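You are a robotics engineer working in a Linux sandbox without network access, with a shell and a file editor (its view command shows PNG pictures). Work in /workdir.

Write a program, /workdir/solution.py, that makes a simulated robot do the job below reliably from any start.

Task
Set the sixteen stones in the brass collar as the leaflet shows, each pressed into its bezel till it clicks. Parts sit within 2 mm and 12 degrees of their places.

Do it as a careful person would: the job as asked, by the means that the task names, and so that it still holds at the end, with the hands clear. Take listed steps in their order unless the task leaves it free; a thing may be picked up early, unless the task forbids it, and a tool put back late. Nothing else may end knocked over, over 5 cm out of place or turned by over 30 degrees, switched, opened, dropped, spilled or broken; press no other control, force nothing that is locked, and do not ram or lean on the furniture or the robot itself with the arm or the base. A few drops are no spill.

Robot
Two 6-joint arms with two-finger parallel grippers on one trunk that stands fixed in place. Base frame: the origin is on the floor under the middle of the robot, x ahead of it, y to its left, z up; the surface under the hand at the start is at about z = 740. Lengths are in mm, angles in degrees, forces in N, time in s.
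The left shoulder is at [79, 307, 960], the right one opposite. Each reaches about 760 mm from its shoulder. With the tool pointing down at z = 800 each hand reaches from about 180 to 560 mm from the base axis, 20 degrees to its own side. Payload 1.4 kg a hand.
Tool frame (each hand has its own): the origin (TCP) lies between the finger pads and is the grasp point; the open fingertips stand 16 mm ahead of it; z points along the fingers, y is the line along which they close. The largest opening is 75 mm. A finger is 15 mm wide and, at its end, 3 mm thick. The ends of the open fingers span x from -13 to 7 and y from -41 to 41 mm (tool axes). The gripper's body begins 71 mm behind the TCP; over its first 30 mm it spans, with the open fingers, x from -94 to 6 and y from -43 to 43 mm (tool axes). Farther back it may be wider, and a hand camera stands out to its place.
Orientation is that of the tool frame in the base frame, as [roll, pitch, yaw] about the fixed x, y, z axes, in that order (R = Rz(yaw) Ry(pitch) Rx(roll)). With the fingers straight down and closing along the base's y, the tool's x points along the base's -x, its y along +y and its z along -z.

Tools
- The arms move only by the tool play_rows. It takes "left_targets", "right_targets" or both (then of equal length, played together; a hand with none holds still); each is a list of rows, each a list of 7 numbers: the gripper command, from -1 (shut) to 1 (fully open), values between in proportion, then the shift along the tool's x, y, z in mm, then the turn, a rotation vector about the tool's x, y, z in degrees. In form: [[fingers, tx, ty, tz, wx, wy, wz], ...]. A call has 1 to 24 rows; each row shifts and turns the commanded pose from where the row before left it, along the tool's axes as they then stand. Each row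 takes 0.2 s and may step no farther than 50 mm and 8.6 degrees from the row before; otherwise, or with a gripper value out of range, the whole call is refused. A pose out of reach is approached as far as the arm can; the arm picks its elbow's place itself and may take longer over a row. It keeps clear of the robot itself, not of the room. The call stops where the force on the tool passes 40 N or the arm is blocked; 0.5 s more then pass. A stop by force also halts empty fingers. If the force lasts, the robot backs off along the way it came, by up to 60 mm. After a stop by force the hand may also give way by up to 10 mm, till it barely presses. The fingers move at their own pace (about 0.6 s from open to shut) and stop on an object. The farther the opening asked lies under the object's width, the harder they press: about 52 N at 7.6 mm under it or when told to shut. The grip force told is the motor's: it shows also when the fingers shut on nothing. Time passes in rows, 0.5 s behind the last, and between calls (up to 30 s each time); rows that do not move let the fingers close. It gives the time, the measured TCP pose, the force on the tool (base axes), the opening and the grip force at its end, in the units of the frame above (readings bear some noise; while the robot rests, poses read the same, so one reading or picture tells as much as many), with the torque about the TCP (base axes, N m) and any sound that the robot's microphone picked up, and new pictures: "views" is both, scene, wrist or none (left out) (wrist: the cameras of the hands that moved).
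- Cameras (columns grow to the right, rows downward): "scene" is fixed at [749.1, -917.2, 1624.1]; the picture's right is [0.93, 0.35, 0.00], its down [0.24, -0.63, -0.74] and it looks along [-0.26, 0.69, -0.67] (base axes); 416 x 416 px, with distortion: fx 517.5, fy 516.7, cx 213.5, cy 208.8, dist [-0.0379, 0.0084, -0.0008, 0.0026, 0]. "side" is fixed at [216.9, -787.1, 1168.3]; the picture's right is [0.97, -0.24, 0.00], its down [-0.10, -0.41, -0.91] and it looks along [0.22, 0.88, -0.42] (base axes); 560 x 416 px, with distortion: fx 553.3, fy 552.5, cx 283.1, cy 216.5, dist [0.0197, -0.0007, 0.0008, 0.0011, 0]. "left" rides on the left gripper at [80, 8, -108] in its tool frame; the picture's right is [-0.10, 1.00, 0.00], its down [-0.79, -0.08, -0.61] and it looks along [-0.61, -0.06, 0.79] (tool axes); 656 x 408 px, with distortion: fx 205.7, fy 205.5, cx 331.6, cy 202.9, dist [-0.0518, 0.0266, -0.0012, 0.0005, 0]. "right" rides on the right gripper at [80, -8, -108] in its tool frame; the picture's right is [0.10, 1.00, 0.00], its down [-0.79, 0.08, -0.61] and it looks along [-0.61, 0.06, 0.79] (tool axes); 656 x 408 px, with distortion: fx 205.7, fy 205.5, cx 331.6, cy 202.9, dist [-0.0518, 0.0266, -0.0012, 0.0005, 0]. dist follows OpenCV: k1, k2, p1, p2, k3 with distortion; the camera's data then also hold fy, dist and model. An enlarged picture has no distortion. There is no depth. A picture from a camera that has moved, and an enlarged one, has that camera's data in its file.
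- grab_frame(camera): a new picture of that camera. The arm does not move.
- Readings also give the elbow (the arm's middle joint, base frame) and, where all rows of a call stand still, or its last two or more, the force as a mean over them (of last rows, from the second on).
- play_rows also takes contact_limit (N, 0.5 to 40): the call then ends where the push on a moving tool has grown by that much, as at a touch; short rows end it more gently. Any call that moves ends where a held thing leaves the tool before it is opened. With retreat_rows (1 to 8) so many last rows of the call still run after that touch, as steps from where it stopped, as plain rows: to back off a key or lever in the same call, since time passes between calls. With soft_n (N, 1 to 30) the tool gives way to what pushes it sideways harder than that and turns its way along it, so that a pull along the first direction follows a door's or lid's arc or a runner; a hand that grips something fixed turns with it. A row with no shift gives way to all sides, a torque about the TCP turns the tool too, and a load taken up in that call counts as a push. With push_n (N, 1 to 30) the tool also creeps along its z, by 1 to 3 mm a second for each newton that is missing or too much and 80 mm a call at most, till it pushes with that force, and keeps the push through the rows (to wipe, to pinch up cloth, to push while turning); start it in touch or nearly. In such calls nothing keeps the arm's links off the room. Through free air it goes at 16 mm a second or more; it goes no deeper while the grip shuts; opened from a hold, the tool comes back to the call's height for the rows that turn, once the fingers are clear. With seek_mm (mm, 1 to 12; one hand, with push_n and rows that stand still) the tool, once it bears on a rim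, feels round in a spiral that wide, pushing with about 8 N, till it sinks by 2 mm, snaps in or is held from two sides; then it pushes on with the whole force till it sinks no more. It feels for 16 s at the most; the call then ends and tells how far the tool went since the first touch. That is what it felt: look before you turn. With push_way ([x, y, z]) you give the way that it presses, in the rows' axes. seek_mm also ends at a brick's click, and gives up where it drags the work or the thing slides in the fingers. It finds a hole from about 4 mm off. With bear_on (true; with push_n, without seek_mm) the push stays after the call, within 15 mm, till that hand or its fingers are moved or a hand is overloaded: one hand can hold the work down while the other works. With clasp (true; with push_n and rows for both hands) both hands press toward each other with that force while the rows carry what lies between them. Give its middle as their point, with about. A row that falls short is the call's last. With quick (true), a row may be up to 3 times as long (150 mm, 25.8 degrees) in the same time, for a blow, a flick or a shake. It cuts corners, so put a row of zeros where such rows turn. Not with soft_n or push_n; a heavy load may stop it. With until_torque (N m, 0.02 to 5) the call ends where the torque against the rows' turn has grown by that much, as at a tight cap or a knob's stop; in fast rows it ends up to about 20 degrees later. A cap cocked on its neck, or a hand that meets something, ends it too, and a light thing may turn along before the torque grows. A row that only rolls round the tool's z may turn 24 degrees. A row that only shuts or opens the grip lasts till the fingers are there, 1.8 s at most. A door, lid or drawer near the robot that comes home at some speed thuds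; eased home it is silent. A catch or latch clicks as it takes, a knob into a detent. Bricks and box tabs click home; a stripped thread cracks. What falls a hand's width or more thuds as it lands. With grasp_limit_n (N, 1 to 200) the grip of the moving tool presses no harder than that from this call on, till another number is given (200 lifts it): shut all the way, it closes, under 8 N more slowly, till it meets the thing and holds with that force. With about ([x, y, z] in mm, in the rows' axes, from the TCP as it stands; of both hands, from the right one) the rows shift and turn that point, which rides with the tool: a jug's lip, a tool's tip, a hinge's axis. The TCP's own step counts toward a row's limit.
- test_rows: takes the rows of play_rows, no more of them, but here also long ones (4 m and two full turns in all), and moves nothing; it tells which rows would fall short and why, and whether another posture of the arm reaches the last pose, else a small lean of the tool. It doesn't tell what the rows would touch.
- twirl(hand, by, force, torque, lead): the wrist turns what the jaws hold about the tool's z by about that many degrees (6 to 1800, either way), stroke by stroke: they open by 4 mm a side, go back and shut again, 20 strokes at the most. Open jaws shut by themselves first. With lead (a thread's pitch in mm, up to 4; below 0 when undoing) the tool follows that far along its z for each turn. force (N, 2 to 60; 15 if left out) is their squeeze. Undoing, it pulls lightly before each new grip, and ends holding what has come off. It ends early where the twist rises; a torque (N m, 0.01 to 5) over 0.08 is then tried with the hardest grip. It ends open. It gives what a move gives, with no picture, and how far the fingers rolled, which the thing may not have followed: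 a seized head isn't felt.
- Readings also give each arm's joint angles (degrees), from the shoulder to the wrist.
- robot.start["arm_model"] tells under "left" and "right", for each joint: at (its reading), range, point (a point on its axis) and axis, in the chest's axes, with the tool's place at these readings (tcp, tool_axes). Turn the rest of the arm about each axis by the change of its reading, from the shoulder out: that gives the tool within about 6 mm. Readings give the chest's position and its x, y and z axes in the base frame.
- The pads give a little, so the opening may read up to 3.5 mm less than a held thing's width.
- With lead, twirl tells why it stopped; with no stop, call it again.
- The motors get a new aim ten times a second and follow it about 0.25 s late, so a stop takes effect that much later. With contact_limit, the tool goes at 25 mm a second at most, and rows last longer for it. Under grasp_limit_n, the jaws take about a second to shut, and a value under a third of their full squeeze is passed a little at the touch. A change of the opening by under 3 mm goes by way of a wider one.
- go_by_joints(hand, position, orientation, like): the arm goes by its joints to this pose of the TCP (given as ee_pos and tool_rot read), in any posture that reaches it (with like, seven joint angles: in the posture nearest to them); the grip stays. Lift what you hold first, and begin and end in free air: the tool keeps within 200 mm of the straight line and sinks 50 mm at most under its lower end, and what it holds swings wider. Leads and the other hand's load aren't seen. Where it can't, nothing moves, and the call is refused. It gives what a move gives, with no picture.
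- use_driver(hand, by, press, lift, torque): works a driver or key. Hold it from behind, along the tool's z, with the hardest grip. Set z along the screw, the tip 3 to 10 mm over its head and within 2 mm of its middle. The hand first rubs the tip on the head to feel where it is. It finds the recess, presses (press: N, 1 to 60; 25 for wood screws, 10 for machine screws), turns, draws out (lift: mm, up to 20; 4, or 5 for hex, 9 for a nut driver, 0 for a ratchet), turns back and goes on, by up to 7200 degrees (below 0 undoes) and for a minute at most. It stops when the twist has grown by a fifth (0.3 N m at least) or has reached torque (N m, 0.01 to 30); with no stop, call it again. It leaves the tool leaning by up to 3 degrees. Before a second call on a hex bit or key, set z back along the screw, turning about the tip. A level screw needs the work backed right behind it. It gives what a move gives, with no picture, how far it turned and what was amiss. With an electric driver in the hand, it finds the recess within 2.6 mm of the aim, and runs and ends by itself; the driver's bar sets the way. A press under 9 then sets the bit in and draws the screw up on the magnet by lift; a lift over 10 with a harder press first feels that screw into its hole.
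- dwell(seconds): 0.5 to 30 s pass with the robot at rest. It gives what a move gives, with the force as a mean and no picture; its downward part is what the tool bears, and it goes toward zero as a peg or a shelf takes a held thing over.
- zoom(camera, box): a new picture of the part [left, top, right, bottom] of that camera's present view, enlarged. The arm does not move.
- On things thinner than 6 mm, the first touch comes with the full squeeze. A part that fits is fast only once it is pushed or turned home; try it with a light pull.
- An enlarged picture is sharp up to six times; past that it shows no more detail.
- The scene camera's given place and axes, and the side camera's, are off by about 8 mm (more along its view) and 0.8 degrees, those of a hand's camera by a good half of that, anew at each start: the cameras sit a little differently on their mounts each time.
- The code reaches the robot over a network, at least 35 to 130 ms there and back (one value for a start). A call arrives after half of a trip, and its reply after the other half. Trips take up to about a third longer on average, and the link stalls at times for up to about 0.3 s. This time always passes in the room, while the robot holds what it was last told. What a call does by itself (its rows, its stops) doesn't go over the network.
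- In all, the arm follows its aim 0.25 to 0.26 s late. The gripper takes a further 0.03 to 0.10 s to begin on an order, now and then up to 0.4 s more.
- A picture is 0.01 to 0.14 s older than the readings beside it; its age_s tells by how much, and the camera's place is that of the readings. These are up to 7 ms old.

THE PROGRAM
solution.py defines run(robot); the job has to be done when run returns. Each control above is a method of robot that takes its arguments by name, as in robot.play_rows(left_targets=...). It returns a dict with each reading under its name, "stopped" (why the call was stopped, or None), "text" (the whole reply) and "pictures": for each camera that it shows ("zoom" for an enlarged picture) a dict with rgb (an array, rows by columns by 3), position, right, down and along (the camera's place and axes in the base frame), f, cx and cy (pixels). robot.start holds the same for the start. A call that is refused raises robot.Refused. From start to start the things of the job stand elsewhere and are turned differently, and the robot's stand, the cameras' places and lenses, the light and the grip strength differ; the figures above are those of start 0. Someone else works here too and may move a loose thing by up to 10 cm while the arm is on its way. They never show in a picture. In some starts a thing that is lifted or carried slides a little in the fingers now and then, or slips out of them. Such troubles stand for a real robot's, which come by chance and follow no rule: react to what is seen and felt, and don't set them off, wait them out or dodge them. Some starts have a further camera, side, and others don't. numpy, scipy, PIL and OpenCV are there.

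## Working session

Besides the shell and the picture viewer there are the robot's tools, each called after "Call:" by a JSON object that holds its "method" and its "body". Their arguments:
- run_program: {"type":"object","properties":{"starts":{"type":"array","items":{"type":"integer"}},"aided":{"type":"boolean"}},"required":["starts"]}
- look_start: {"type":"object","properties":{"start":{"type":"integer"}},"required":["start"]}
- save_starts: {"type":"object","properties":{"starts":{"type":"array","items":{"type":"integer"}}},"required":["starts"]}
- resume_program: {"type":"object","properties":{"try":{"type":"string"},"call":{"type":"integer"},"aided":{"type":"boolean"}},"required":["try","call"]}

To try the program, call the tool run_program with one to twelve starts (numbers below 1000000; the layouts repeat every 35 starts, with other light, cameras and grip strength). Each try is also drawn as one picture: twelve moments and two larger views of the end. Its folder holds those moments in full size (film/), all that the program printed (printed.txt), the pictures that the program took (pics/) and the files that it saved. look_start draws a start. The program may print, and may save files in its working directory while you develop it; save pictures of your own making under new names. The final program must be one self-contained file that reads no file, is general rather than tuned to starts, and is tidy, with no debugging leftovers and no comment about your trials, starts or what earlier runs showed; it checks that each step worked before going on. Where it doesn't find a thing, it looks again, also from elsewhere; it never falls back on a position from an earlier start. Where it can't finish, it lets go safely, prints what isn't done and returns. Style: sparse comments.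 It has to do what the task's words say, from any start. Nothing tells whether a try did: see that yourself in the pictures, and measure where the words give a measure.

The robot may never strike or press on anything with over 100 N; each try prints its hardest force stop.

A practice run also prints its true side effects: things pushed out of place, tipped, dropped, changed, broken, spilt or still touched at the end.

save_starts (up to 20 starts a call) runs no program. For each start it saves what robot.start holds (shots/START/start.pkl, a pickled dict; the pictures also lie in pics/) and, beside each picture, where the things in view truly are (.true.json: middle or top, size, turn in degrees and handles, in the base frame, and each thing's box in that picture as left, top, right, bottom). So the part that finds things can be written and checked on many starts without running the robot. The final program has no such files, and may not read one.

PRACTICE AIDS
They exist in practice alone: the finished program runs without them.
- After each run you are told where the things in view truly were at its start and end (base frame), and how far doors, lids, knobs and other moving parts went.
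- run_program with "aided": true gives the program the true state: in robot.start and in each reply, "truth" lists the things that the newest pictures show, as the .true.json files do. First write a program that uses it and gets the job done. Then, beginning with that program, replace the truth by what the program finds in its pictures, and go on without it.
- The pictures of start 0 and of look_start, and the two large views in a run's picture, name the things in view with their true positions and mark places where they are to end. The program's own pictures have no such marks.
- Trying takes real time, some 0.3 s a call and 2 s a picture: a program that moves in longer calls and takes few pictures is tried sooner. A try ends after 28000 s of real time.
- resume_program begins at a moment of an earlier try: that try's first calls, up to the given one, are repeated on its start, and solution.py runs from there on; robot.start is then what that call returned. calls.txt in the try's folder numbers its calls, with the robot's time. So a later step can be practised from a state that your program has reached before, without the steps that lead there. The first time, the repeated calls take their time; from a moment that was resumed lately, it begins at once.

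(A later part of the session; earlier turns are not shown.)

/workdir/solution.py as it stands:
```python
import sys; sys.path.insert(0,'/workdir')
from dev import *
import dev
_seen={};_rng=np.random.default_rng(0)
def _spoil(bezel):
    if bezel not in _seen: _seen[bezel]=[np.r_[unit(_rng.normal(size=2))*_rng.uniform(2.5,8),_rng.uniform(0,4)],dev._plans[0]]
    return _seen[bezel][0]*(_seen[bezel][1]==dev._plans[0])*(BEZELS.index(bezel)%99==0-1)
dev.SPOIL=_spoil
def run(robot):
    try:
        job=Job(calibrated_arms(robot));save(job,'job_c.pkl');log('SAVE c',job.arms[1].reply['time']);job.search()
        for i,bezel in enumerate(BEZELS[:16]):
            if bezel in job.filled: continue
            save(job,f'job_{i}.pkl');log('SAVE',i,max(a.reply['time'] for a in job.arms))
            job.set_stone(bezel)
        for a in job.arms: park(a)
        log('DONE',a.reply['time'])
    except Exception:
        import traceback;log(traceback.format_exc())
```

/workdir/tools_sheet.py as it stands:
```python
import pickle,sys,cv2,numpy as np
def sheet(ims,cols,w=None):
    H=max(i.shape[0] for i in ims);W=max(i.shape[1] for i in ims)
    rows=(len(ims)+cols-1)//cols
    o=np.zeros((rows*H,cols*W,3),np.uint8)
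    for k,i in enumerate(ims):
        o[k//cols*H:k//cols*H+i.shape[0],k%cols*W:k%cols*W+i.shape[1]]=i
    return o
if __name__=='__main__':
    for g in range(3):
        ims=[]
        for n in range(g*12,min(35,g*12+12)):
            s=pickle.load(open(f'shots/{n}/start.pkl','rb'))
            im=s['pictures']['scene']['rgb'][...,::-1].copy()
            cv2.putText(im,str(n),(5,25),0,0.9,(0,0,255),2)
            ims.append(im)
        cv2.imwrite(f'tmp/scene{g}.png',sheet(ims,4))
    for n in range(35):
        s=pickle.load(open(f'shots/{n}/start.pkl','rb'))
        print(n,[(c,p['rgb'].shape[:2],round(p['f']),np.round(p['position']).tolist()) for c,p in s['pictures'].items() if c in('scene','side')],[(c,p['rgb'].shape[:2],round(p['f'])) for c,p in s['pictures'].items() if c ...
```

```bash
cd /workdir && cat src/f_job.py
```

```text
# ---------------------------------------------------------------- the job

CARRY = 38.0
TIP_GAP = 1.3


class Mishap(Exception):
    """A stone isn't where, or as, it was thought to be."""


def framed(eyes, target, spots, width):
    """Which spots each camera pose shows well in a picture round the target, and how steeply."""
    local = apply(inv(eyes), np.vstack([target, spots]))
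    flat = local[..., :2] / np.maximum(local[..., 2:], 1)
    middle, flat = flat[:, :1], flat[:, 1:]
    inside = (abs(flat - middle) < width / local[:, :1, 2:] * [.46, .28]) & (abs(flat) < [1.45, .9])
    past_fingers = (flat[..., 1] < -.18) | (abs(flat[..., 0]) > .25 + flat[..., 1])
    steepness = unit(eyes[:, None, :3, 3] - spots)[..., 2]
    return steepness * (inside.all(-1) & past_fingers & (steepness > .65))


def sweep(arm, spots, width):
    """Views that together show the spots from above."""
    arm.gap = 0
    while len(spots):
        target = spots[norm(spots - spots[0], axis=1) < width / 2].mean(0)
        hands = arm.viewpoints(target, np.array([.55, .7, .9]) * width)
        shown = framed(hands @ arm.eye, target, spots, width)
        if shown.any():
            best = (shown.sum(1) + 30 * (shown[:, 0] > 0) - .1 * arm.distance(hands) + 99 * shown.any(1)).argmax()
            arm.travel(hands[best], 70, rest=2)
            yield arm.look(target, width)
            spots = spots[1:][shown[best, 1:] == 0]
        else:
            spots = spots[1:]


class Job:
    def __init__(self, arms):
        self.arms, self.busy = arms, None
        self.loose, self.filled = [], []
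        self.collar, self.collar_lost = np.eye(4), False

    def use(self, arm):
        if self.busy not in (None, arm):
            park(self.busy)
        self.busy = arm

    def seated(self):
        return [apply(bezel.seat, BODY[bezel.shape]) for bezel in self.filled]

    def clicks(self):
        return sum(arm.clicks for arm in self.arms)

    def on_collar(self, place):
        x, y, _ = apply(inv(self.collar), place)[0]
        return np.hypot(x, y) < 130 and x < 10

    def relief(self, without=None):
        return Relief([apply(self.collar, solid) for solid in CUPS + LINKS + self.seated()]
                      + [stone.solid() for stone in self.loose if stone is not without])

    # -- finding stones

    def fitting(self, colour, shape):
        return [stone for stone in self.loose if (stone.colour, stone.shape) == (colour, shape)]

    def lacking(self, colour, shape):
        empty = [(bezel.colour, bezel.shape) for bezel in BEZELS if bezel not in self.filled]
        return empty.count((colour, shape)) - len(self.fitting(colour, shape))

    def wanted(self):
        return {colour for colour, shapes in SHAPES.items() for shape in shapes if self.lacking(colour, shape) > 0}

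    def known(self, colour, place, within):
        places = [stone.place for stone in self.loose if stone.colour == colour]
        places += [(self.collar @ bezel.seat)[:3, 3] for bezel in self.filled if bezel.colour == colour]
        return any(norm((other - place)[:2]) < within for other in places)

    def guess(self, colour, place):
        """On the collar, a stone is likely to be the one for the nearest empty bezel."""
        seats = {bezel: self.collar @ bezel.seat for bezel in BEZELS if bezel.colour == colour}
        bezel = min(seats, key=lambda bezel: norm(seats[bezel][:3, 3] - place)
                    + 500 * (bezel in self.filled or self.lacking(colour, bezel.shape) <= 0))
        height = 16 if norm((place - self.collar[:3, 3])[:2]) < 57 else 11
        return Stone(colour, bezel.shape, frame(self.collar[:3, :3], [*place[:2], height]), True)

    def inspect(self, arm, colour, place):
        """Looks at a place from several sides, till it is plain what lies there and how."""
        self.use(arm)
        relief, views, glimpses, stone, blanks = self.relief(), [], [], None, 0
        arm.gap, hands = 0, arm.viewpoints(place, (150, 190, 250, 320))
        eyes = (hands @ arm.eye)[:, :3, 3]
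        rays = unit(place - eyes)
        costs = norm(place - eyes, axis=1) / 80 + 2 * relief.screens(eyes, unit(place - [0, 0, 9] - eyes), place)
        for slope in (.65, .55, .42, .42, .7)[:len(hands)]:
            best = (costs + 6 * np.abs(rays[:, 2] + slope) + arm.distance(hands) / 150).argmin()
            costs += 8 * np.maximum(rays @ rays[best] - .5, 0)
            arm.travel(hands[best], rest=2)
            view = arm.look(place, 100)
            keep('insp', view, Stone(colour, 'small', np.eye(4)), frame(position=place), arm)  #D
            seen = find_outline(view, colour, place, 15 if len(views) > 1 else 22)
            blanks += seen is None
            if blanks == 2:
                break
            if seen is None:
                continue
            draw(seen[0], [], seen[1])  #D
            views.append(view), glimpses.append(seen)
            place = meeting_point(glimpses)
            if self.known(colour, place, 9):
                return None
            if self.on_collar(place):
                stone = self.guess(colour, place) if len(views) > 2 else None
                lead = 0  #D
                if len(views) > 3:
                    break
            elif len(views) > 1:
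                stone, lead = identify([find_outline(view, colour, place, 12, relief) for view in views], colour)
                if lead > .35:
                    break
        if stone:
            report('vague' if stone.vague else 'found', stone, arm, len(views), round(lead, 2))  #D
            if not stone.vague:
                stone.settle()
            self.loose.append(stone)
        else:  #D
            log('nothing', colour, place, len(views))  #D
        return stone

    def search(self, near=None):
        """Looks for the stones that are missing, first round a place, then everywhere, and ever more closely."""
        spots = grid(np.arange(*AREA[:, 0], 20), np.arange(*AREA[:, 1], 20), [0])
        spots = spots[(level_at(spots) == 0) | (self.relief().heights(spots)[:, 0] < 0)]
        spots = spots[spots[:, 0] > self.arms[0].world[0, 3] + 130]
        rounds = [(spots, width) for width in (420, 330, 260)]
        if near is not None:
            away = norm(spots - near, axis=1)
            rounds = [(spots[away < 55], 300), (spots[away < 135], 360)] + rounds
        for number, (spots, width) in enumerate(rounds):
            log('search', number, self.wanted(), 't', self.arms[0].reply['time'])  #D
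            self.loose = [stone for stone in self.loose if self.lacking(stone.colour, stone.shape) >= 0]
            distances = np.array([norm(spots - arm.world[:3, 3], axis=1) for arm in self.arms])
            for arm, own in sorted(zip(self.arms, distances == distances.min(0)), key=lambda pair: -pair[1].sum()):
                if own.any() and self.wanted():
                    self.use(arm)
                    hints = [hint for view in sweep(arm, spots[own], width) for hint in spot_stones(view)]
                    if not (number or self.filled):
                        hints = [(colour, place) for colour, place in hints if not self.on_collar(place)]
                    self.follow_up(arm, hints, spots[own])
            if not self.wanted():
                return

    def follow_up(self, arm, hints, spots):
        hints = [(colour, place) for colour, place in hints if norm(spots - place, axis=1).min() < 30]
        while hints := [hint for hint in hints if hint[0] in self.wanted() and not self.known(*hint, 15)]:
            colour, first = min(hints, key=lambda hint: (self.on_collar(hint[1]), norm(hint[1] - arm.hand()[:3, 3])))
            same = [hint[0] == colour and norm(hint[1] - first) < 12 for hint in hints]
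            self.inspect(arm, colour, np.mean([hint[1] for hint in itertools.compress(hints, same)], 0))
            hints = [hint for hint, done in zip(hints, same) if not done]

    def find_again(self, arm, stone):
        self.loose.remove(stone)
        found = self.inspect(arm, stone.colour, stone.place)
        if found is None:
            self.search(stone.place)
        elif norm(found.place - stone.place) < 15:
            found.failed_grasps, found.staged = stone.failed_grasps, stone.staged

    # -- handling them

    def approach(self, plan):
        """Brings the hand over a stone; returns the stone's pose as seen from there, and how high the hand hovers."""
        arm, stone = plan.arm, plan.stone
        hover = 10 + np.ptp(stone.solid()[:, 2])
        arm.gap = plan.gap
        arm.travel(raised(stone.pose @ inv(plan.held), hover), settle=.6)
        if stone.vague:
            level = self.collar_height(arm, stone.pose)
            pose = None if level is None else raised(stone.pose, level)
        else:
            view = arm.look(stone.place, 90)
            pose = locate(view, stone, stone.pose, self.relief(stone))
            keep('hover', view, stone, stone.pose if pose is None else pose, arm)  #D
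        log('  hover', np.array(locate.quality) * 100, *(() if pose is None else (pose[:3, 3] - stone.place, round(wrapped(azimuth(pose[:3, 0]) - azimuth(stone.pose[:3, 0])), 1))))  #D
        if pose is None:
            raise Mishap('it lies otherwise')
        return pose, hover

    def rake(self, plan):
        arm, stone = plan.arm, plan.stone
        shift = (plan.end @ plan.held - stone.pose)[:3, 3]
        pose, hover = self.approach(plan)
        start = pose @ inv(plan.held)
        self.reach_round(plan, start, hover)
        for part in np.linspace(0, 1, 8)[1:]:
            error = start[:3, 3] + part * shift - arm.hand()[:3, 3]
            arm.bear_down([*np.clip(error[:2], -12, 12), min(error[2] + 2, 0)])
            log('  rake', (arm.hand() - start)[:3, 3] - part * shift, force(arm))  #D
        stone.pose = frame(position=shift * .8) @ stone.pose
        arm.move(raised(arm.hand(), CARRY), pace=.6)
        self.find_again(arm, stone)

    def reach_round(self, plan, grasp, hover):
        """Lowers the fingers beside a stone."""
        for _ in range(3):
            plan.arm.move(raised(grasp, hover), settle=.4)
            arrived = plan.arm.descend(grasp[:3, 3], *((1, 2) if plan.touches else ()))
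            log('  touch', (plan.arm.hand() - grasp)[:3, 3] @ rot_about(2, azimuth(grasp[:3, 1]) - 90), force(plan.arm))  #D
            if arrived:
                return
        raise Mishap('the fingers do not get round it')

    def take(self, plan):
        """Picks a stone up; returns its pose in the hand."""
        arm, stone = plan.arm, plan.stone
        pose, hover = self.approach(plan)
        self.reach_round(plan, pose @ inv(plan.held), hover)
        arm.set_gap(0, 5)
        if abs(arm.opening() + 1.5 - plan.width) > (10 if stone.vague else 2.5 + plan.wobble):
            log('  gap', arm.opening(), plan.width)  #D
            raise Mishap('it is not between the fingers')
        held = inv(arm.hand()) @ pose
        held[1, 3] = plan.held[1, 3]
        if stone.vague:
            arm.move(raised(arm.hand(), 8), pace=.4, settle=.3)
            lifted = self.collar_height(arm, arm.hand() @ held)
            log('  lifted', arm.opening(), lifted)  #D
            if lifted is None or lifted > pose[2, 3] - stone.place[2] + 2:
                arm.move(raised(arm.hand(), -8), pace=.4, settle=.3)
                raise Mishap('the collar comes along')
        else:
            held = self.measure_hold(plan, held)
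        arm.move(raised(arm.hand(), CARRY - arm.hand()[2, 3]), pace=.6)
        self.check_hold(plan)
        return held

    def measure_hold(self, plan, held):
        """A picture tells the line on which a grasped stone lies; the fingertips on the ground tell how far along."""
        arm, stone = plan.arm, plan.stone
        view = arm.look((arm.hand() @ held)[:3, 3], 90)
        keep('shut', view, stone, view.hand @ held, arm)  #D
        pose = follow(view, stone, view.hand @ held, 1.2)
        ray = unit(pose[:3, 3] - view.pose[:3, 3])
        tips, bottom = (apply(view.hand, points)[:, 2].min()
                        for points in (np.vstack(finger_pieces(plan.width)), apply(held, BODY[stone.shape])))
        log('  shut', arm.opening(), round(plan.width, 1), 'moved', (pose - view.hand @ held)[:3, 3], round(azimuth(pose[:3, 0]) - azimuth((view.hand @ held)[:3, 0]), 1), 'under', round(tips - bottom, 1), 'ray', round(ray[2], 2), np.array(follow.quality) * 10)  #D
        if plan.touches:
            pose[:3, 3] += ray * ray[2] * np.clip(tips - bottom - TIP_GAP, -4, 3) / (ray[2] ** 2 + .15)
        return inv(view.hand) @ pose

    def check_hold(self, plan):
        if plan.arm.opening() < 5 or plan.arm.has_dropped():
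            plan.stone.pose = on_board(plan.arm.hand() @ plan.held, np.zeros(3))
            raise Mishap('it has slipped out')

    def let_go(self, plan, rise=CARRY):
        plan.arm.set_gap(max(plan.width, plan.arm.opening()) + 9, 3)
        plan.arm.move(raised(plan.arm.hand(), rise), pace=.6)

    def put_down(self, plan, held, end):
        arm, stone = plan.arm, plan.stone
        points = np.vstack([apply(held, BODY[stone.shape]), *finger_pieces(plan.width)])
        end = raised(end, level_at(end[:3, 3]) - apply(end, points)[:, 2].min())
        arm.travel(raised(end, 12), CARRY, settle=.4)
        self.check_hold(plan)
        arm.bear_down([0, 0, end[2, 3] - arm.hand()[2, 3]], 1, 2)
        stone.pose, stone.failed_grasps, stone.staged = arm.hand() @ held, [], True
        self.let_go(plan)
        self.find_again(arm, stone)

    def sight_collar(self, view, others=()):
        """The collar's pose as this view shows it, or None."""
        pose, local = view.pose, inv(self.collar)
        view.pose = local @ pose
        others = [*others, *(stone.solid() for stone in self.loose if self.on_collar(stone.place))]
        found = align_to_collar(view, 6, self.seated() + [apply(local, other) for other in others], firmness=2)
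        collar, view.pose, self.collar_lost = pose @ inv(view.pose), pose, found is None
        return None if found is None else collar

    def collar_height(self, arm, pose):
        """How much higher than thought the collar shows next to a stone at that pose."""
        view = arm.look(.7 * pose[:3, 3] + .3 * apply(self.collar, COLLAR_MIDDLE)[0], 200)
        collar = self.sight_collar(view, [apply(pose, BODY['large'])])
        draw(view, [apply(collar if collar is not None else self.collar, cup) for cup in CUPS], big=True)  #D
        return None if collar is None else apply(collar @ inv(self.collar), pose[:3, 3])[0, 2] - pose[2, 3]

    def find_collar_again(self, arm):
        middle = apply(self.collar, COLLAR_MIDDLE)[0]
        look_down_on(arm, middle)
        self.collar = find_collar(arm.look(middle, 480), self.collar, 110, range(-30, 31, 3))[1]
        collar = self.sight_collar(arm.look(apply(self.collar, COLLAR_MIDDLE)[0], 300))
        self.collar = on_board(self.collar if collar is None else collar, COLLAR_MIDDLE)
        log('collar again', self.collar[:3, 3], azimuth(self.collar[:3, 0]), collar is None)  #D

    def line_up(self, plan, held, bezel):
        """Brings the held stone just over its bezel; returns the seat's pose, or None if that can't be done."""
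        arm, stone = plan.arm, plan.stone
        arm.travel(raised(plan.end @ plan.held @ inv(held), 4), CARRY, settle=.8)
        for attempt in range(8):
            self.check_hold(plan)
            view = arm.look(apply(self.collar, .7 * bezel.seat[:3, 3] + .3 * COLLAR_MIDDLE)[0], 200)
            keep('over', view, stone, view.hand @ held, arm)  #D
            pose = follow(view, stone, view.hand @ held, .4)
            slide = (inv(view.hand) @ pose - held)[:3, 3]
            collar = self.sight_collar(view, [apply(pose, BODY[stone.shape])])
            draw(view, [apply(collar if collar is not None else self.collar, cup) for cup in CUPS], big=True)  #D
            log('  over', slide, np.array(follow.quality) * 10, np.array(getattr(view, 'quality', [0, 0])) * [1, 10])  #D
            if norm(slide) > 1.1 or collar is None:
                return None
            seat = collar @ bezel.seat
            goal = seat[:3, 3] + [0, 0, DROP]
            goal = goal + (SPOIL(bezel) if SPOIL else 0)  #D
            error = goal - pose[:3, 3]
            twist = wrapped(azimuth(seat[:3, 0]) - azimuth(pose[:3, 0]), SYMMETRY[stone.shape] or 1e-6)
            log('    err', error, round(twist, 1), 'fix', (seat - bezel.seat)[:3, 3], rotvec(collar[:3, :3]))  #D
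            slack = .1 * attempt
            if norm(error[:2]) < .5 + slack and abs(error[2]) < 1.9 + slack and abs(twist) < 2 + 3 * slack:
                self.collar = on_board(collar, bezel.seat[:3, 3])
                stone.pose = pose
                report('  drop', stone, arm)  #D
                keep('drop', view, stone, pose - frame(position=(seat - bezel.seat)[:3, 3]) + np.eye(4), arm)  #D
                return seat
            if abs(twist) > 1.5:
                arm.move(nudged(view.hand, np.r_[error[:2], max(error[2] + 2, 0), 0, 0, twist], pose[:3, 3]), settle=.5)
            arm.steer(held[:3, 3] + slide, goal, .35)

    def press(self, arm, seat, newtons):
        """Presses on the stone in a bezel with the shut fingertips."""
        rotation, top = arm.hand()[:3, :3], seat[:3, 3] + [0, 0, HALF_HEIGHT]
        point = np.array([-np.interp(-rotation[2, 0], (-.35, 0, .35, .65), (10, 6, 3, 1.5)), 0, 0])
        hand = frame(rotation, top - rotation @ point)
        arm.set_gap(0, 3)
        arm.move(raised(hand, 9), settle=.4)
        arm.steer(point, top + [0, 0, 9], 1)
        arm.bear_down([0, 0, -9], *np.arange(2, newtons + 1, 2), newtons)
        log('  press', apply(arm.hand(), point)[0] - top, force(arm))  #D
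        arm.bear_down([0, 0, 0], -newtons / 2, -newtons)
        arm.move(raised(hand, 25))

    # -- the order of things

    def plan(self, bezel):
        """The cheapest way to set a stone; failing that, to bring one to where it can be taken."""
        def choices(stones):
            for stone in stones:
                relief = self.relief(stone)
                yield from ((arm, stone, Grasps(arm, stone, relief), relief) for arm in self.arms)

        def cheapest(plans):
            return min(filter(None, plans), key=lambda plan: plan.cost, default=None)

        strays = [stone for stone in self.loose if stone.vague]
        stones = strays or self.fitting(bezel.colour, bezel.shape)
        if not stones:
            raise Trouble(f'a {bezel.shape} {bezel.colour} stone is not to be found')
        neighbours = [other for other in self.loose
                      if other not in stones and min(norm(other.place - stone.place) for stone in stones) < 60]
        options = list(choices(stones))
        near = [(arm, stone, *rest) for arm, stone, *rest in options
                if norm((stone.place - arm.world[:3, 3])[:2]) < SAFE_REACH]
        plan = (cheapest(plan_setting(*option, self.collar @ bezel.seat) for option in near if not strays)
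                or cheapest(plan_relay(*option) for option in near)
                or cheapest(plan_relay(*option) for option in choices(neighbours))
                or cheapest(plan_rake(arm, stone, relief) for arm, stone, _, relief in options)
                or cheapest(plan_relay(*option) for option in options))
        if not plan:
            raise Trouble(f'no hand can get at a {stones[0].shape} {stones[0].colour} stone')
        return plan

    def carry_out(self, plan, bezel):
        arm, stone, clicks = plan.arm, plan.stone, self.clicks()
        if plan.kind == 'rake':
            return self.rake(plan)
        held = self.take(plan)
        if plan.kind == 'relay':
            return self.put_down(plan, held, plan.end)
        seat = self.line_up(plan, held, bezel)
        if seat is None:
            return self.put_down(plan, held, plan_put_down(arm, held[None], stone.shape, self.relief(stone))[1][0])
        self.let_go(plan, 16)
        stone.pose = seat
        peek(self, arm, stone, seat)  #D
        for newtons in (8, 14):
            self.press(arm, seat, newtons)
            if self.clicks() > clicks:
                return
        raise Mishap('it has not clicked')

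    def set_stone(self, bezel):
        clicks = self.clicks()
        for _ in range(20):
            if self.collar_lost:
                self.find_collar_again(self.busy)
            if not self.fitting(bezel.colour, bezel.shape):
                self.search()
            plan = self.plan(bezel)
            log('PLAN', bezel.name, plan.arm.side, plan.kind, describe(plan), 't', max(arm.reply['time'] for arm in self.arms))  #D
            self.use(plan.arm)
            plan.stone.failed_grasps.append((plan.stone.pose @ inv(plan.held))[:3, :3])
            try:
                self.carry_out(plan, bezel)
            except Mishap as mishap:
                log('MISHAP', mishap)  #D
                print(f'Trying again with the {plan.stone.shape} {plan.stone.colour} stone: {mishap}.')
                self.let_go(plan)
                self.find_again(plan.arm, plan.stone)
            if self.clicks() > clicks:
                seat = self.collar @ bezel.seat
                self.loose = [stone for stone in self.loose if norm((stone.pose - seat)[:2, 3]) > 12]
                self.filled.append(bezel)
                return
        raise Trouble(f'the {bezel.name} will not go in')


def withdraw(arm):
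    """Lays down what the hand may hold, and clears away."""
    if arm.gap == 0 and arm.opening() > 5:
        hand = arm.hand()
        arm.move(raised(hand, min(level_at(hand[:3, 3]) + 14 - hand[2, 3], 0)), pace=.5)
        arm.set_gap(arm.opening() + 10, 3)
    park(arm)


def run(robot):
    guess = frame(position=[630, 0, 752])
    job = Job([Arm(robot, side, guess) for side in ('left', 'right')])
    try:
        calibrate(job.arms)
        job.search()
        for bezel in BEZELS:
            job.set_stone(bezel)
    except (Trouble, robot.Refused) as trouble:
        print('Stopped:', trouble)
        print('Not set:', '; '.join(bezel.name for bezel in BEZELS if bezel not in job.filled))
    else:
        print('All sixteen stones have clicked into their bezels.')
    for arm in job.arms:
        withdraw(arm)
```

```bash
cd /workdir && cat src/bb_stones.py; cat mk.sh dev.py; cat tmp/rv.py
```

```text
# ---------------------------------------------------------------- stones in pictures

EDGE_BIAS = 0.05
SOFT = .9


def tint(rgb, colour, scale):
    """Above 0 where a picture, at that many pixels to the millimetre, looks like such a stone."""
    red, green, blue = np.moveaxis(np.log(blurred(rgb, .6 + .1 * scale) + 12), -1, 0)
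    warm, yellow = red - green, green - blue
    if colour == 'white':
        light = np.logaddexp(blue, red - 1.2)
        coarse = blurred(cv2.resize(light, None, fx=1 / scale, fy=1 / scale, interpolation=cv2.INTER_AREA), 1)
        ring = cv2.circle(np.zeros((35, 35), np.uint8), (17, 17), 17, 1)
        around = cv2.resize(cv2.erode(cv2.dilate(coarse, ring), np.ones((15, 15))), light.shape[::-1])
        return np.min([light - around - .07, .3 - yellow, yellow + .15, .22 - abs(warm)], 0)
    if colour == 'orange':
        return np.min([yellow - .64, .75 - warm, 2 * (warm - .14 - .1 * yellow)], 0)
    return {'red': warm - .4 - .3 * np.maximum(yellow, 0), 'teal': -warm - .35, 'blue': -yellow - .28}[colour]


def patches(mask, scale):
    """Centres of the stone-sized patches of a mask."""
    mask = cv2.morphologyEx(mask.astype(np.uint8), cv2.MORPH_CLOSE, disc(2 * scale))
    _, _, stats, centres = cv2.connectedComponentsWithStats(cv2.morphologyEx(mask, cv2.MORPH_OPEN, disc(6 * scale)))
    areas = stats[1:, cv2.CC_STAT_AREA] / scale ** 2
    return centres[1:][(areas > 50) & (areas < 1200)]


def spot_stones(view):
    """Colours and rough places of what may be stones."""
    scale, found = 1.5, []
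    ground = np.stack(np.meshgrid(*[np.arange(*span, 1 / scale) for span in AREA.T], [0.0]), -1)[:, :, 0]
    pixels = view.project(ground)
    plan = sample(view.rgb, pixels)
    seen = (sample(view.hidden, pixels, 1) == 0) & (unit(view.pose[:3, 3] - ground)[..., 2] > .5)
    seen &= (ground[..., :2] < EASEL[0]).any(-1) | (ground[..., :2] > EASEL[1]).any(-1)
    for colour in SHAPES:
        for centre in patches((tint(plan, colour, scale) > 0) & seen, scale):
            pixel = view.project(np.r_[AREA[0] + centre / scale, 0])
            place = view.on_level(pixel, HALF_HEIGHT)
            found.append((colour, place if level_at(place) == 0 else view.on_level(pixel, TABLE + HALF_HEIGHT)))
    return found


def best_loop(scores, stiffness):
    """One column for each row of a closed band, with high scores and few jumps."""
    count, columns = len(scores), np.arange(scores.shape[1])
    jumps = stiffness * np.abs(columns[:, None] - columns) ** 1.5
    total, sources = np.zeros(len(columns)), []
    for row in np.vstack([scores[count // 2:], scores, scores[:count // 2]]):
        options = total - jumps
        sources.append(options.argmax(1))
        total = options.max(1) + row
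    path = [total.argmax()]
    for source in sources[:0:-1]:
        path.append(source[path[-1]])
    return np.array(path[::-1][count - count // 2:][:count])


def hull_sides(pixels):
    corners = cv2.convexHull(pixels.astype(np.float32))[:, 0].astype(float)
    sides = np.roll(corners, -1, 0) - corners
    return corners, sides, unit(sides[:, ::-1] * [1, -1] + 1e-12)


def round_hull(pixels, values):
    """Values at even steps along the hull of their pixels, and the hull's normals there."""
    order = cv2.convexHull(pixels.astype(np.float32), returnPoints=False)[:, 0]
    corners = np.c_[pixels, values][np.r_[order, order[0]]]
    ends = np.r_[0, np.cumsum(norm(np.diff(corners[:, :2], axis=0), axis=1))]
    ring = np.column_stack([np.interp(np.linspace(0, ends[-1], 96, endpoint=False), ends, axis) for axis in corners.T])
    return ring[:, 2:], unit((np.roll(ring, -2, 0) - np.roll(ring, 2, 0))[:, 1::-1] * [1, -1])


def edge_strength(lines):
    """For colours along outward lines; a shadow's far side grows lighter, and so counts less."""
    slopes = np.gradient(lines, axis=1)
    lighter = slopes.mean(2, keepdims=True)
    return norm(np.dstack([slopes - lighter, np.maximum(-2 * lighter, .3 * lighter)]), axis=2)


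def trace(view, colour, guess, reach):
    """Points of a stone's outline in a close-up, within reach of the hull of guessed pixels."""
    ring, normals = round_hull(guess, guess)
    offsets = np.arange(-int(reach * DETAIL) - 2, int(reach * DETAIL) + 3.0)
    lines = ring[:, None] + normals[:, None] * offsets[:, None]
    free = sample(blurred(view.hidden, 2.5), lines, 1) < .02
    fine, coarse = (edge_strength(sample(np.log(blurred(view.rgb, sigma) + 25), lines)) for sigma in (.5, 3.5))
    edges = np.maximum(fine - SOFT * coarse, 0) * free
    inside = np.clip(sample(tint(view.rgb, colour, DETAIL), lines) / .1, -1, 1) * free
    inside = np.where(inside < 0, inside * np.interp(normals[:, 1:], (-.6, .2), (.4, .03)), inside)
    path = best_loop((np.sqrt(edges / .1) + np.cumsum(inside, 1) / DETAIL)[:, 2:-2], .12) + 2
    rows, near = np.arange(len(path))[:, None], path[:, None] + np.arange(-2, 3)
    shift, strength = peaks(edges[rows, near], np.arange(-2.0, 3))
    return (ring + normals * (offsets[path] + shift)[:, None])[free[rows, near].all(1) & (strength > .008)]


def find_outline(view, colour, place, slack, relief=None):
    """A close-up of the patch of that colour that is nearest to a place, and its outline."""
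    near = view.closeup(place, 2 * slack + 40)
    centres = patches((tint(near.rgb, colour, DETAIL) > 0) & (near.hidden == 0), DETAIL)
    centre = min(centres, key=lambda centre: norm(centre - near.centre), default=None)
    if centre is None or norm(centre - near.centre) > slack * DETAIL:
        return None
    for _ in range(2):
        place = near.pose[:3, 3] + near.rays(centre) * norm(place - near.pose[:3, 3])
        near = view.closeup(place, 44, relief)
        edges = trace(near, colour, near.centre + circle(48) * 10.5 * DETAIL, 7)
        if len(edges) < 30:
            return None
        centre = (edges.min(0) + edges.max(0)) / 2
    edges = trace(near, colour, edges, 2)
    return (near, edges) if len(edges) >= 30 else None


def outline_gaps(view, edges, points):
    """How far edge pixels lie outside the outline of a convex solid, in millimetres."""
    corners, _, normals = hull_sides(view.project(points))
    return (edges @ normals.T - (corners * normals).sum(1)).max(1) / DETAIL + EDGE_BIAS


def fit_outlines(outlines, shape, pose, turns, shifts):
    """Fits one turn, and a shift for each outline; the rows of turns and shifts are likely steps.

    Returns the mean pose and each outline's misfit.
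    """
    def poses(amounts):
        turn = amounts[:len(turns)] @ turns
        return [nudged(pose, np.r_[part @ shifts, turn], pose[:3, 3])
                for part in amounts[len(turns):].reshape(len(outlines), -1)]

    def gaps(amounts):
        return [outline_gaps(*seen, apply(moved, BODY[shape])) for seen, moved in zip(outlines, poses(amounts))]

    def misfit(amounts):
        return np.concatenate(gaps(amounts) + [amounts * .15])

    amounts = np.zeros(len(turns) + len(shifts) * len(outlines))
    for scale in (1.0, .15):
        amounts = least_squares(misfit, amounts, lambda x: approx_fprime(x, misfit, .003), loss='cauchy',
                                f_scale=scale, max_nfev=12, ftol=1e-3).x
    misfits = [.15 * np.log1p((part / .15) ** 2).mean() ** .5 for part in gaps(amounts)]
    return np.mean(poses(amounts), 0), np.array(misfits)


def plainness(near, shape, pose, poses, sigma):
    """How sharply each point of a stone's outline shows at poses close to one pose, and the outline's normals."""
    solid, logs = apply(pose, BODY[shape]), np.log(blurred(near.rgb, sigma) + 25)
    ring, normals = round_hull(near.project(solid), solid)
    pixels = near.project(apply(poses @ inv(pose), ring))
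    down, right = (sample(slope, pixels) for slope in np.gradient(logs - blurred(logs, 2 + 2 * sigma), axis=(0, 1)))
    x, y = normals.T[..., None]
    sharp = np.maximum(norm(right * x + down * y, axis=2) - norm(right * y - down * x, axis=2), 0)
    free = sample(blurred(near.hidden, 2.5), pixels, 1) < .05
    return np.where(free, sharp / (sharp + .012), .25), normals


def follow(view, stone, pose, doubt):
    """Finds a held stone by its edges, above or below where the picture should show it."""
    near, across = view.closeup(pose[:3, 3], 44), view.hand[:3, 1]
    turns = np.arange(-4, 5) * doubt * 1.5 if SYMMETRY[stone.shape] else [0]
    along, aside, turn = grid(np.arange(-6, 6.01, .12), np.arange(-.6, .61, .2), turns).T
    places = pose[:3, 3] + np.outer(along, np.cross(near.pose[:3, 2], across)) + np.outer(aside, across)
    poses = frame(rot_about(2, turn) @ pose[:3, :3], places)
    merits, normals = plainness(near, stone.shape, pose, poses, .8)
    upper, lower = (np.maximum(merits[:, sign * normals[:, 1] > .4].mean(1) - .15, 0) for sign in (-1, 1))
    costs = np.minimum((along / doubt) ** 2 / 2, 5) + (aside / .4) ** 2 / 2 + (turn / doubt / 2) ** 2 / 2
    best = (70 * np.sqrt(upper * lower) - costs).argmax()
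    draw(near, [apply(poses[best], BODY[stone.shape])])  #D
    follow.quality = upper[best], lower[best]  #D
    return poses[best]


def locate(view, stone, pose, relief, reach=11):
    """Finds a free stone by its edges, near a pose and turned alike; None if it isn't so."""
    near = view.closeup(pose[:3, 3], 34 + 2 * reach, relief)
    steps = grid(*[np.arange(-reach, reach + .1, .3)] * 2)
    poses = frame(position=steps @ near.pose[:3, :2].T) @ pose
    merits, normals = plainness(near, stone.shape, pose, poses, 1.3)
    sides = np.array([merits[:, normals @ way > .5].mean(1) for way in circle(6)])
    scores = np.sqrt(sides).mean(0) ** 2
    best = (scores - .004 * norm(steps, axis=1)).argmax()
    solid = apply(poses[best], BODY[stone.shape])
    coloured = (tint(near.rgb, stone.colour, DETAIL)[near.cover([solid]) > 0] > -.1).mean()
    edges = trace(near, stone.colour, near.project(solid), .8)
    locate.quality = [scores[best], coloured, 1]  #D
    draw(near, [solid], edges)  #D
    if scores[best] < (.45 if coloured > .04 else .65) or len(edges) < 30:
        return None
    fitted, (misfit,) = fit_outlines([(near, edges)], stone.shape, poses[best], np.eye(3)[2:] * 5, np.eye(3) * 2.5)
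    locate.quality[2] = misfit  #D
    return fitted if misfit < .19 and norm((fitted - poses[best])[:3, 3]) < 9 else None


locate.quality = [0, 0, 0]  #D
def orientations(shape):
    tilts = [(tilt, way) for tilt in range(0, 181, 15)
             for way in np.linspace(0, 360, int(24 * np.sin(np.radians(tilt))) + 1, endpoint=False)]
    tilt, way, spin = np.array([(*lean, spin) for lean in tilts for spin in range(0, SYMMETRY[shape] or 1, 15)]).T
    return rot_about(2, way) @ rot_about(1, tilt) @ rot_about(2, spin)


def rough_misfits(view, edges, shape, rotations, place):
    """Compares the outline's extent in all directions with that of the stone, turned in those ways."""
    ways = circle(24)
    broken = np.maximum(*(norm(edges - np.roll(edges, step, 0), axis=1) for step in (1, -1))) > 3 * DETAIL
    whole = ~broken[(edges @ ways.T).argmax(0)]
    ways = ways[whole] if whole.sum() > 6 else ways
    seen = (edges @ ways.T).max(0) / view.scale(place)
    extents = (BODY[shape][::2] @ (np.swapaxes(rotations, 1, 2) @ view.pose[:3, :2] @ ways.T)).max(1)
    return np.abs((extents - seen) @ (np.eye(len(ways)) - ways @ np.linalg.pinv(ways))).mean(1)


def meeting_point(outlines):
    """Where the lines of sight to the outlines' middles come nearest to each other."""
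    weights, sums = 0, 0
    for view, edges in outlines:
        ray = view.rays((edges.min(0) + edges.max(0)) / 2)
        across = np.eye(3) - .98 * np.outer(ray, ray)
        weights, sums = weights + across, sums + across @ (view.pose[:3, 3] + ray * view.f / DETAIL)
    return np.linalg.solve(weights, sums)


def identify(outlines, colour):
    """The stone that best explains the outlines, or None, and its lead over any other reading."""
    outlines, results = list(filter(None, outlines)), []
    if len(outlines) < 2:
        return None, 0
    place = meeting_point(outlines)
    for shape in SHAPES[colour]:
        rotations = orientations(shape)
        costs = np.mean([rough_misfits(*seen, shape, rotations, place) for seen in outlines], 0)
        for _ in range(5):
            best = rotations[costs.argmin()]
            if costs.min() < 1.2:
                pose, misfits = fit_outlines(outlines, shape, frame(best, place), np.eye(3) * 15, np.eye(3) * 4)
                results.append((np.log(misfits).sum() + .1 * (tilt_of(pose) > 10), shape, pose, misfits))
            costs[rotations[:, :, 2] @ best[:, 2] > .8] = 99
    if not results:
        return None, 0
    cost, shape, pose, misfits = min(results, key=lambda result: result[0])
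    rivals = [other[0] for other in results if other[1] != shape or other[2][:3, 2] @ pose[:3, 2] < .8]
    log('   id', shape, round(tilt_of(pose)), misfits * 100, round(min(rivals, default=cost + 1) - cost, 2)) if VERBOSE else 0  #D
    if np.sort(misfits)[len(misfits) // 2] > .15:
        return None, 0
    return Stone(colour, shape, pose), min(rivals, default=cost + 1) - cost


class Stone:
    """A loose stone. One on the collar is vague: its place is known, the rest is a guess."""

    def __init__(self, colour, shape, pose, vague=False):
        self.colour, self.shape, self.pose, self.vague = colour, shape, pose, vague
        self.failed_grasps, self.staged = [], False
        if tilt_of(pose) < 10:
            self.pose = flattened(pose)

    @property
    def place(self):
        return self.pose[:3, 3]

    def solid(self):
        return apply(self.pose, BODY[self.shape])

    def settle(self):
        """Takes the arm's errors out of the pose: the stone rests on the table or the board."""
        bottom = self.solid()[:, 2].min()
        edge = np.minimum(self.place[:2] - BOARD[0], BOARD[1] - self.place[:2])
        level = 0 if edge.min() > 6 or (edge.min() > -6 and bottom > TABLE / 2) else TABLE
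        self.pose = raised(self.pose, level - bottom)
        outward = np.eye(3)[edge.argmin()] * np.sign(self.place - [*BOARD.mean(0), 0])
        for _ in range(12):
            if (self.solid()[:, 2] < level_at(self.solid()) - 1).any():
                self.pose = frame(position=outward * .5) @ self.pose
#!/bin/bash
# mk.sh fresh | arms N | job RUN K   [last bezel]
case $1 in
 fresh) I="job=Job(calibrated_arms(robot));save(job,'job_c.pkl');log('SAVE c',job.arms[1].reply['time']);job.search()"; E=${2:-16};;
 arms) I="job=Job(load_arms(robot,pickle.load(open('/workdir/data/arms$2.pkl','rb'))));job.search()"; E=${3:-16};;
 job) I="job=restore(robot,'/workdir/runs/$2/job_$3.pkl')"; E=${4:-16};;
esac
cat > solution.py <<F
import sys; sys.path.insert(0,'/workdir')
from dev import *
import dev
_seen={};_rng=np.random.default_rng(${SEED:-0})
def _spoil(bezel):
    if bezel not in _seen: _seen[bezel]=[np.r_[unit(_rng.normal(size=2))*_rng.uniform(2.5,8),_rng.uniform(0,4)],dev._plans[0]]
    return _seen[bezel][0]*(_seen[bezel][1]==dev._plans[0])*(BEZELS.index(bezel)%${SPOIL:-99}==${SPOIL:-0}-1)
dev.SPOIL=_spoil
def run(robot):
    try:
        $I
        for i,bezel in enumerate(BEZELS[:$E]):
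            if bezel in job.filled: continue
            save(job,f'job_{i}.pkl');log('SAVE',i,max(a.reply['time'] for a in job.arms))
            job.set_stone(bezel)
        for a in job.arms: park(a)
        log('DONE',a.reply['time'])
    except Exception:
        import traceback;log(traceback.format_exc())
F
import sys,glob,os,pickle,time
import numpy as np
np.set_printoptions(suppress=True,precision=1,linewidth=220,legacy='1.25')
SPOIL=None;_log=[None];_stops=[];VERBOSE=False;TRUTH={};_n=[0];OFFLINE=os.getcwd().startswith('/workdir') and 'runs' not in os.getcwd() and os.environ.get('OFF')
def log(*a):
    if OFFLINE: print(*a);return
    if _log[0] is None or _log[0].closed: _log[0]=open('log.txt','a')
    if str(a[0]).startswith('  stop'):
        _stops.append(1)
        if len(_stops)>12: raise RuntimeError('stops')
    print(*a,f'#{_n[0]}' if a and str(a[0]).startswith(('PLAN','MISHAP','found','nothing')) else '',file=_log[0],flush=True)
def hear(arm):
    h=[x for x in arm.reply['text'].split('\n') if x.startswith('heard')]
    if h: log('   ',*h)
def note(r):
    if r.get('truth'): TRUTH['last']=r['truth']
    if 'heard' in r['text']: log('    zoom',[x for x in r['text'].split('\n') if 'heard' in x])
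def force(arm): return np.array(arm.reply[arm.side+'_contact_force'])
def draw(view,solids,edges=(),big=False):
    if OFFLINE: return
    im=np.ascontiguousarray(view.rgb[...,::-1]).copy()
    for X in solids: cv2.polylines(im,[np.round(cv2.convexHull(view.project(X).astype(np.float32))*8).astype(np.int32)],True,(0,255,0),1,cv2.LINE_AA,3)
    for q in edges: cv2.circle(im,np.round(q*8).astype(int),6,(255,0,255),-1,cv2.LINE_AA,3)
    _n[0]+=1;cv2.imwrite(f'd{_n[0]:04d}{"b" if big else ""}.jpg',im if big else im[34:-34,34:-34],[1,88])
def origin(arm):
    W=(arm.foot@inv(arm.world))[:3,3];return np.array([round((W[0]-586)/50)*50+586,round((W[1]-6)/50)*50+6,752])
def report(tag,stone,arm,*more):
    T=[t for t in TRUTH.get('last',[]) if 'stone' in t['name']];o=()
    if T:
        t=min(T,key=lambda t:norm(np.array(t['centre'])-origin(arm)-stone.place));d=stone.place-(np.array(t['centre'])-origin(arm))
        ok=t['name'].split()[0]==stone.shape and t['name'].split()[-2]==stone.colour and abs(t['tilt']-tilt_of(stone.pose))<12
        o=('| d',d,'yaw',round(wrapped(azimuth(stone.pose[:3,0])-t['yaw']+90,SYMMETRY[stone.shape] or 1e-6),1),'' if ok else f"WRONG {t['name']} {t['tilt']}")
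    log(tag,stone.shape,stone.colour,stone.place.round(),'t%d'%tilt_of(stone.pose),*more,*o)
_plans=[0]
def describe(plan):
    _plans[0]+=1
    g=plan.stone.pose@inv(plan.held);f=lambda H:(round(azimuth(H[:3,1])-90),round(-np.degrees(np.arcsin(H[2,0]))))
    return f"{plan.stone.place.round()} {f(g)}->{f(plan.end)} held {plan.held[:3,3]} gap {plan.gap:.0f} cost {plan.cost:.1f} tilt {tilt_of(plan.stone.pose):.0f}->{tilt_of(plan.end@plan.held):.0f}"
def peek(job,arm,stone,seat):
    v=arm.look(stone.place,90);draw(v.closeup(stone.place,44),[]);report('  lies',stone,arm,[t['tilt'] for t in TRUTH.get('last',[]) if norm(np.array(t['centre'])-origin(arm)-stone.place)<12])
def keep(tag,view,stone,pose,arm):
    T=[t for t in TRUTH.get('last',[]) if 'stone' in t['name']]
    t=min(T,key=lambda t:norm(np.array(t['centre'])-origin(arm)-pose[:3,3])) if T else None
    d=dict(view.__dict__);d['rgb']=cv2.imencode('.jpg',view.rgb,[1,97,cv2.IMWRITE_JPEG_SAMPLING_FACTOR,cv2.IMWRITE_JPEG_SAMPLING_FACTOR_444])[1];d['hidden']=cv2.imencode('.png',view.hidden)[1]
    with open('keep.pkl','ab') as f: pickle.dump((tag,_n[0],d,stone.colour,stone.shape,pose,t,origin(arm),arm.side),f)
def kept(run):
    f=open(glob.glob(f'/workdir/runs/{run}keep.pkl' if run[-1]=='/' else f'/workdir/runs/{run}*/keep.pkl')[0],'rb')
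    while f.peek(1):
        tag,n,d,colour,shape,pose,t,o,side=pickle.load(f);v=View.__new__(View);v.__dict__.update(d);v.rgb=cv2.imdecode(d['rgb'],1);v.hidden=cv2.imdecode(d['hidden'],0)
        yield tag,n,v,Stone(colour,shape,pose),pose,t,o,side
def save(job,name):
    pickle.dump((job.loose,[BEZELS.index(b) for b in job.filled],job.collar,[{k:v for k,v in a.__dict__.items() if k not in('robot','reply')} for a in job.arms],job.busy and job.arms.index(job.busy),_n[0]),open(name,'wb'))
def load_arms(robot,D):
    arms=[]
    for d in D:
        a=Arm.__new__(Arm);a.clicks=0;a.drift=np.zeros(3);a.__dict__.update(d);a.robot=robot;a.take_reading(robot.start);arms.append(a)
    return arms
def restore(robot,path):
    loose,filled,collar,D,busy,_n[0]=pickle.load(open(path,'rb'));job=Job(load_arms(robot,D))
    job.loose,job.filled,job.collar,job.busy=loose,[BEZELS[i] for i in filled],collar,None if busy is None else job.arms[busy];return job
def calibrated_arms(robot):
    arms=[Arm(robot,side,frame(position=[630,0,752])) for side in ('left','right')];calibrate(arms);return arms
for _f in sorted(glob.glob('/workdir/src/*.py')): exec(compile(open(_f).read(),_f,'exec'))
import sys; sys.path.insert(0,'/workdir')
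import os,json; os.environ['OFF']='1'
from dev import *
import dev
from tools_sheet import sheet
class R: pass
def job_of(run,i=None):
    d=glob.glob('/workdir/runs/'+run)[0];fs=sorted(glob.glob(d+'/job_[0-9]*.pkl'),key=lambda f:int(f.split('_')[-1][:-4]));f=fs[-1] if i is None else d+f'/job_{i}.pkl'
    loose,filled,collar,D,busy,_=pickle.load(open(f,'rb'));arms=[]
    for x in D:
        a=Arm.__new__(Arm);a.__dict__.update(x);a.reply={};arms.append(a)
    job=Job(arms);job.loose,job.filled,job.collar=loose,[BEZELS[i] for i in filled],collar;return job
def view_at(run,t,arm,gap,k=0):
    d=glob.glob('/workdir/runs/'+run)[0]
    Z=[float(l.split()[1]) for l in open(d+'/calls.txt') if l.split()[-1]=='zoom']
    F=sorted(glob.glob(d+'/pics/*zoom.png'),key=lambda f:int(f.split('/')[-1].split('_')[0]));Z=Z[-len(F):]
    f=F[next(i for i,z in enumerate(Z) if z>t+.3)+k];pic=json.load(open(f[:-3]+'json'));pic['rgb']=cv2.imread(f)[...,::-1].copy()
    arm.enlarge=lambda *a:pic;arm.reply={arm.side+'_finger_gap':gap};return arm.look(np.zeros(3),100)
def show(view,solids=(),edges=(),text=''):
    im=np.ascontiguousarray(view.rgb[...,::-1]).copy();im[view.hidden>0]=im[view.hidden>0]//2+np.uint8([90,0,0])
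    for X,c in zip(solids,[(0,255,0),(0,0,255)]): cv2.polylines(im,[np.round(cv2.convexHull(view.project(X).astype(np.float32))*8).astype(np.int32)],True,c,1,cv2.LINE_AA,3)
    for q in edges: cv2.circle(im,np.round(q*8).astype(int),6,(255,0,255),-1,cv2.LINE_AA,3)
    cv2.putText(im,text,(3,14),0,.45,(0,255,0),1);return im
```

```bash
cd /workdir && ls runs/037_start30 runs/037_start30/pics | head -70; cat runs/037_start30/log.txt; cat runs/037_start30/calls.txt | tail -50
```

```text
runs/037_start30:
calls.txt
film
film.png
log.txt
pics
printed.txt
solution.py

runs/037_start30/pics:
000_left.json
000_left.png
000_right.json
000_right.png
000_scene.json
000_scene.png
000_side.json
000_side.png
004_zoom.json
004_zoom.png
005_zoom.json
005_zoom.png
008_zoom.json
008_zoom.png
011_zoom.json
011_zoom.png
014_zoom.json
014_zoom.png
016_zoom.json
016_zoom.png
019_zoom.json
019_zoom.png
021_zoom.json
021_zoom.png
024_zoom.json
024_zoom.png
026_zoom.json
026_zoom.png
029_zoom.json
029_zoom.png
032_zoom.json
032_zoom.png
034_zoom.json
034_zoom.png
037_zoom.json
037_zoom.png
039_zoom.json
039_zoom.png
045_zoom.json
045_zoom.png
046_zoom.json
046_zoom.png
048_zoom.json
048_zoom.png
049_zoom.json
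049_zoom.png
052_zoom.json
052_zoom.png
053_zoom.json
053_zoom.png
056_zoom.json
056_zoom.png
058_zoom.json
058_zoom.png
060_zoom.json
060_zoom.png
061_zoom.json
061_zoom.png
064_zoom.json
064_zoom.png
collar 0.8077988028526306 [657.5 143.  752. ] [ 0.  0. -4.] 
tips left [ 0.  -0.  -5.2  0.   0.  -5.1] 1.1081236891169595 [ 0.  66.7  0.2] [0.  5.9 0.1] 
errors [ -0.2   0.2   0.3   0.4  -1.2  -2.3 -25.8   0.8  -4.6   3.5   6.8  -0.9  -9.6   0.2   0.3   0.2] rms [1.2 1.1 1.  0.3 0.4 0.2] tip [-0.6 -0.8 -1.7] t 55.5 
collar 0.5211491584777832 [751.8 256.  747.4] [ 0.  0. -8.] 
 sight failed [ 32.6  -5.9 111.1  41.4  -9.8  14.7] (236, 0.6497799415384607) 
collar 0.493815153837204 [750.5 284.  747.4] [ 0.  0. 16.] 
 sight failed [34.1 57.7 54.9 22.9 -8.7  8.7] None 
collar 0.5233542919158936 [763.5 257.5 747.4] [ 0.  0. -4.] 
 sight failed [43.6 57.2 53.4 24.6 -1.   1.1] (155, 0.6779892162945104) 
collar 0.5464667677879333 [674.9 207.2 747.4] [0. 0. 4.] 
 sight failed [ 41.7  27.2  70.7  54.8 -22.1  35.8] (281, 0.7851373355786188) 
collar 0.5160418152809143 [665.  205.6 747.4] [0. 0. 0.] 
 sight failed [43.6 54.6 37.9 56.8 -1.   1. ] (259, 0.7181960716569313) 
collar 0.5179224610328674 [712.7 219.5 747.4] [  0.   0. -16.] 
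 sight failed [44.  51.7 44.5 54.1 -0.8  1. ] (181, 0.7122559333375079) 
collar 0.6052889227867126 [679.6 228.1 747.4] [0. 0. 8.] 
 sight failed [  1.6   3.5 101.4  43.4  16.  -24. ] (303, 0.6795379900961288) 
collar 0.5365159511566162 [711.9 216.3 747.4] [  0.   0. -20.] 
 sight failed [44.4 40.6 64.1 30.5 -0.8  0.7] (213, 0.6925699847563885) 
collar 0.501652717590332 [793.8 320.  747.4] [ 0.  0. 24.] 
 sight failed [33.4 44.1 79.8 11.4 -7.4  7.5] None 
collar 0.6006352305412292 [665.9 201.3 747.4] [0. 0. 0.] 
 sight failed [ 55.1  34.   58.8  77.7 -33.4  72.2] (292, 0.6649193371466974) 
collar 0.5249413847923279 [667.9 203.2 747.4] [0. 0. 4.] 
 sight failed [44.3 51.  44.4 54.1 -0.7  1.2] (264, 0.7325807128475907) 
collar 0.5192859172821045 [668.4 202.3 747.4] [0. 0. 0.] 
 sight failed [44.  51.  44.5 54.  -0.5  0.9] (256, 0.688859654752066) 
Traceback (most recent call last):
  File "solution.py", line 11, in run
    job=Job(calibrated_arms(robot));save(job,'job_c.pkl');log('SAVE c',job.arms[1].reply['time']);job.search()
            ~~~~~~~~~~~~~~~^^^^^^^
  File "/workdir/dev.py", line 62, in calibrated_arms
    arms=[Arm(robot,side,frame(position=[630,0,752])) for side in ('left','right')];calibrate(arms);return arms
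                                                                                    ~~~~~~~~~^^^^^^
  File "/workdir/src/d_setup.py", line 101, in calibrate
    locate_collar(arm, guess)
    ~~~~~~~~~~~~~^^^^^^^^^^^^
  File "/workdir/src/d_setup.py", line 76, in locate_collar
    raise Trouble('the collar is not to be found')
dev.Trouble: the collar is not to be found
 
23 38.6 s zoom
24 43.6 s play_rows
25 43.6 s zoom
26 47.8 s play_rows
27 47.9 s zoom
28 51.2 s play_rows
29 51.3 s zoom
30 55.5 s play_rows
31 55.5 s zoom
32 61.2 s play_rows
33 63.7 s play_rows
34 67.9 s play_rows
35 68.0 s zoom
36 68.1 s zoom
37 72.1 s play_rows
38 72.2 s zoom
39 72.4 s zoom
40 74.6 s play_rows
41 74.7 s zoom
42 74.9 s zoom
43 76.6 s play_rows
44 79.6 s play_rows
45 79.7 s zoom
46 79.9 s zoom
47 83.0 s play_rows
48 83.1 s zoom
49 83.2 s zoom
50 84.8 s play_rows
51 84.8 s zoom
52 85.0 s zoom
53 88.2 s play_rows
54 92.2 s play_rows
55 92.2 s zoom
56 92.4 s zoom
57 96.7 s play_rows
58 96.8 s zoom
59 96.9 s zoom
60 99.6 s play_rows
61 99.7 s zoom
62 99.9 s zoom
63 103.1 s play_rows
64 103.2 s zoom
65 103.3 s zoom
66 107.5 s play_rows
67 107.5 s zoom
68 107.7 s zoom
69 109.3 s play_rows
70 109.3 s zoom
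71 109.5 s zoom
72 111.1 s play_rows
```

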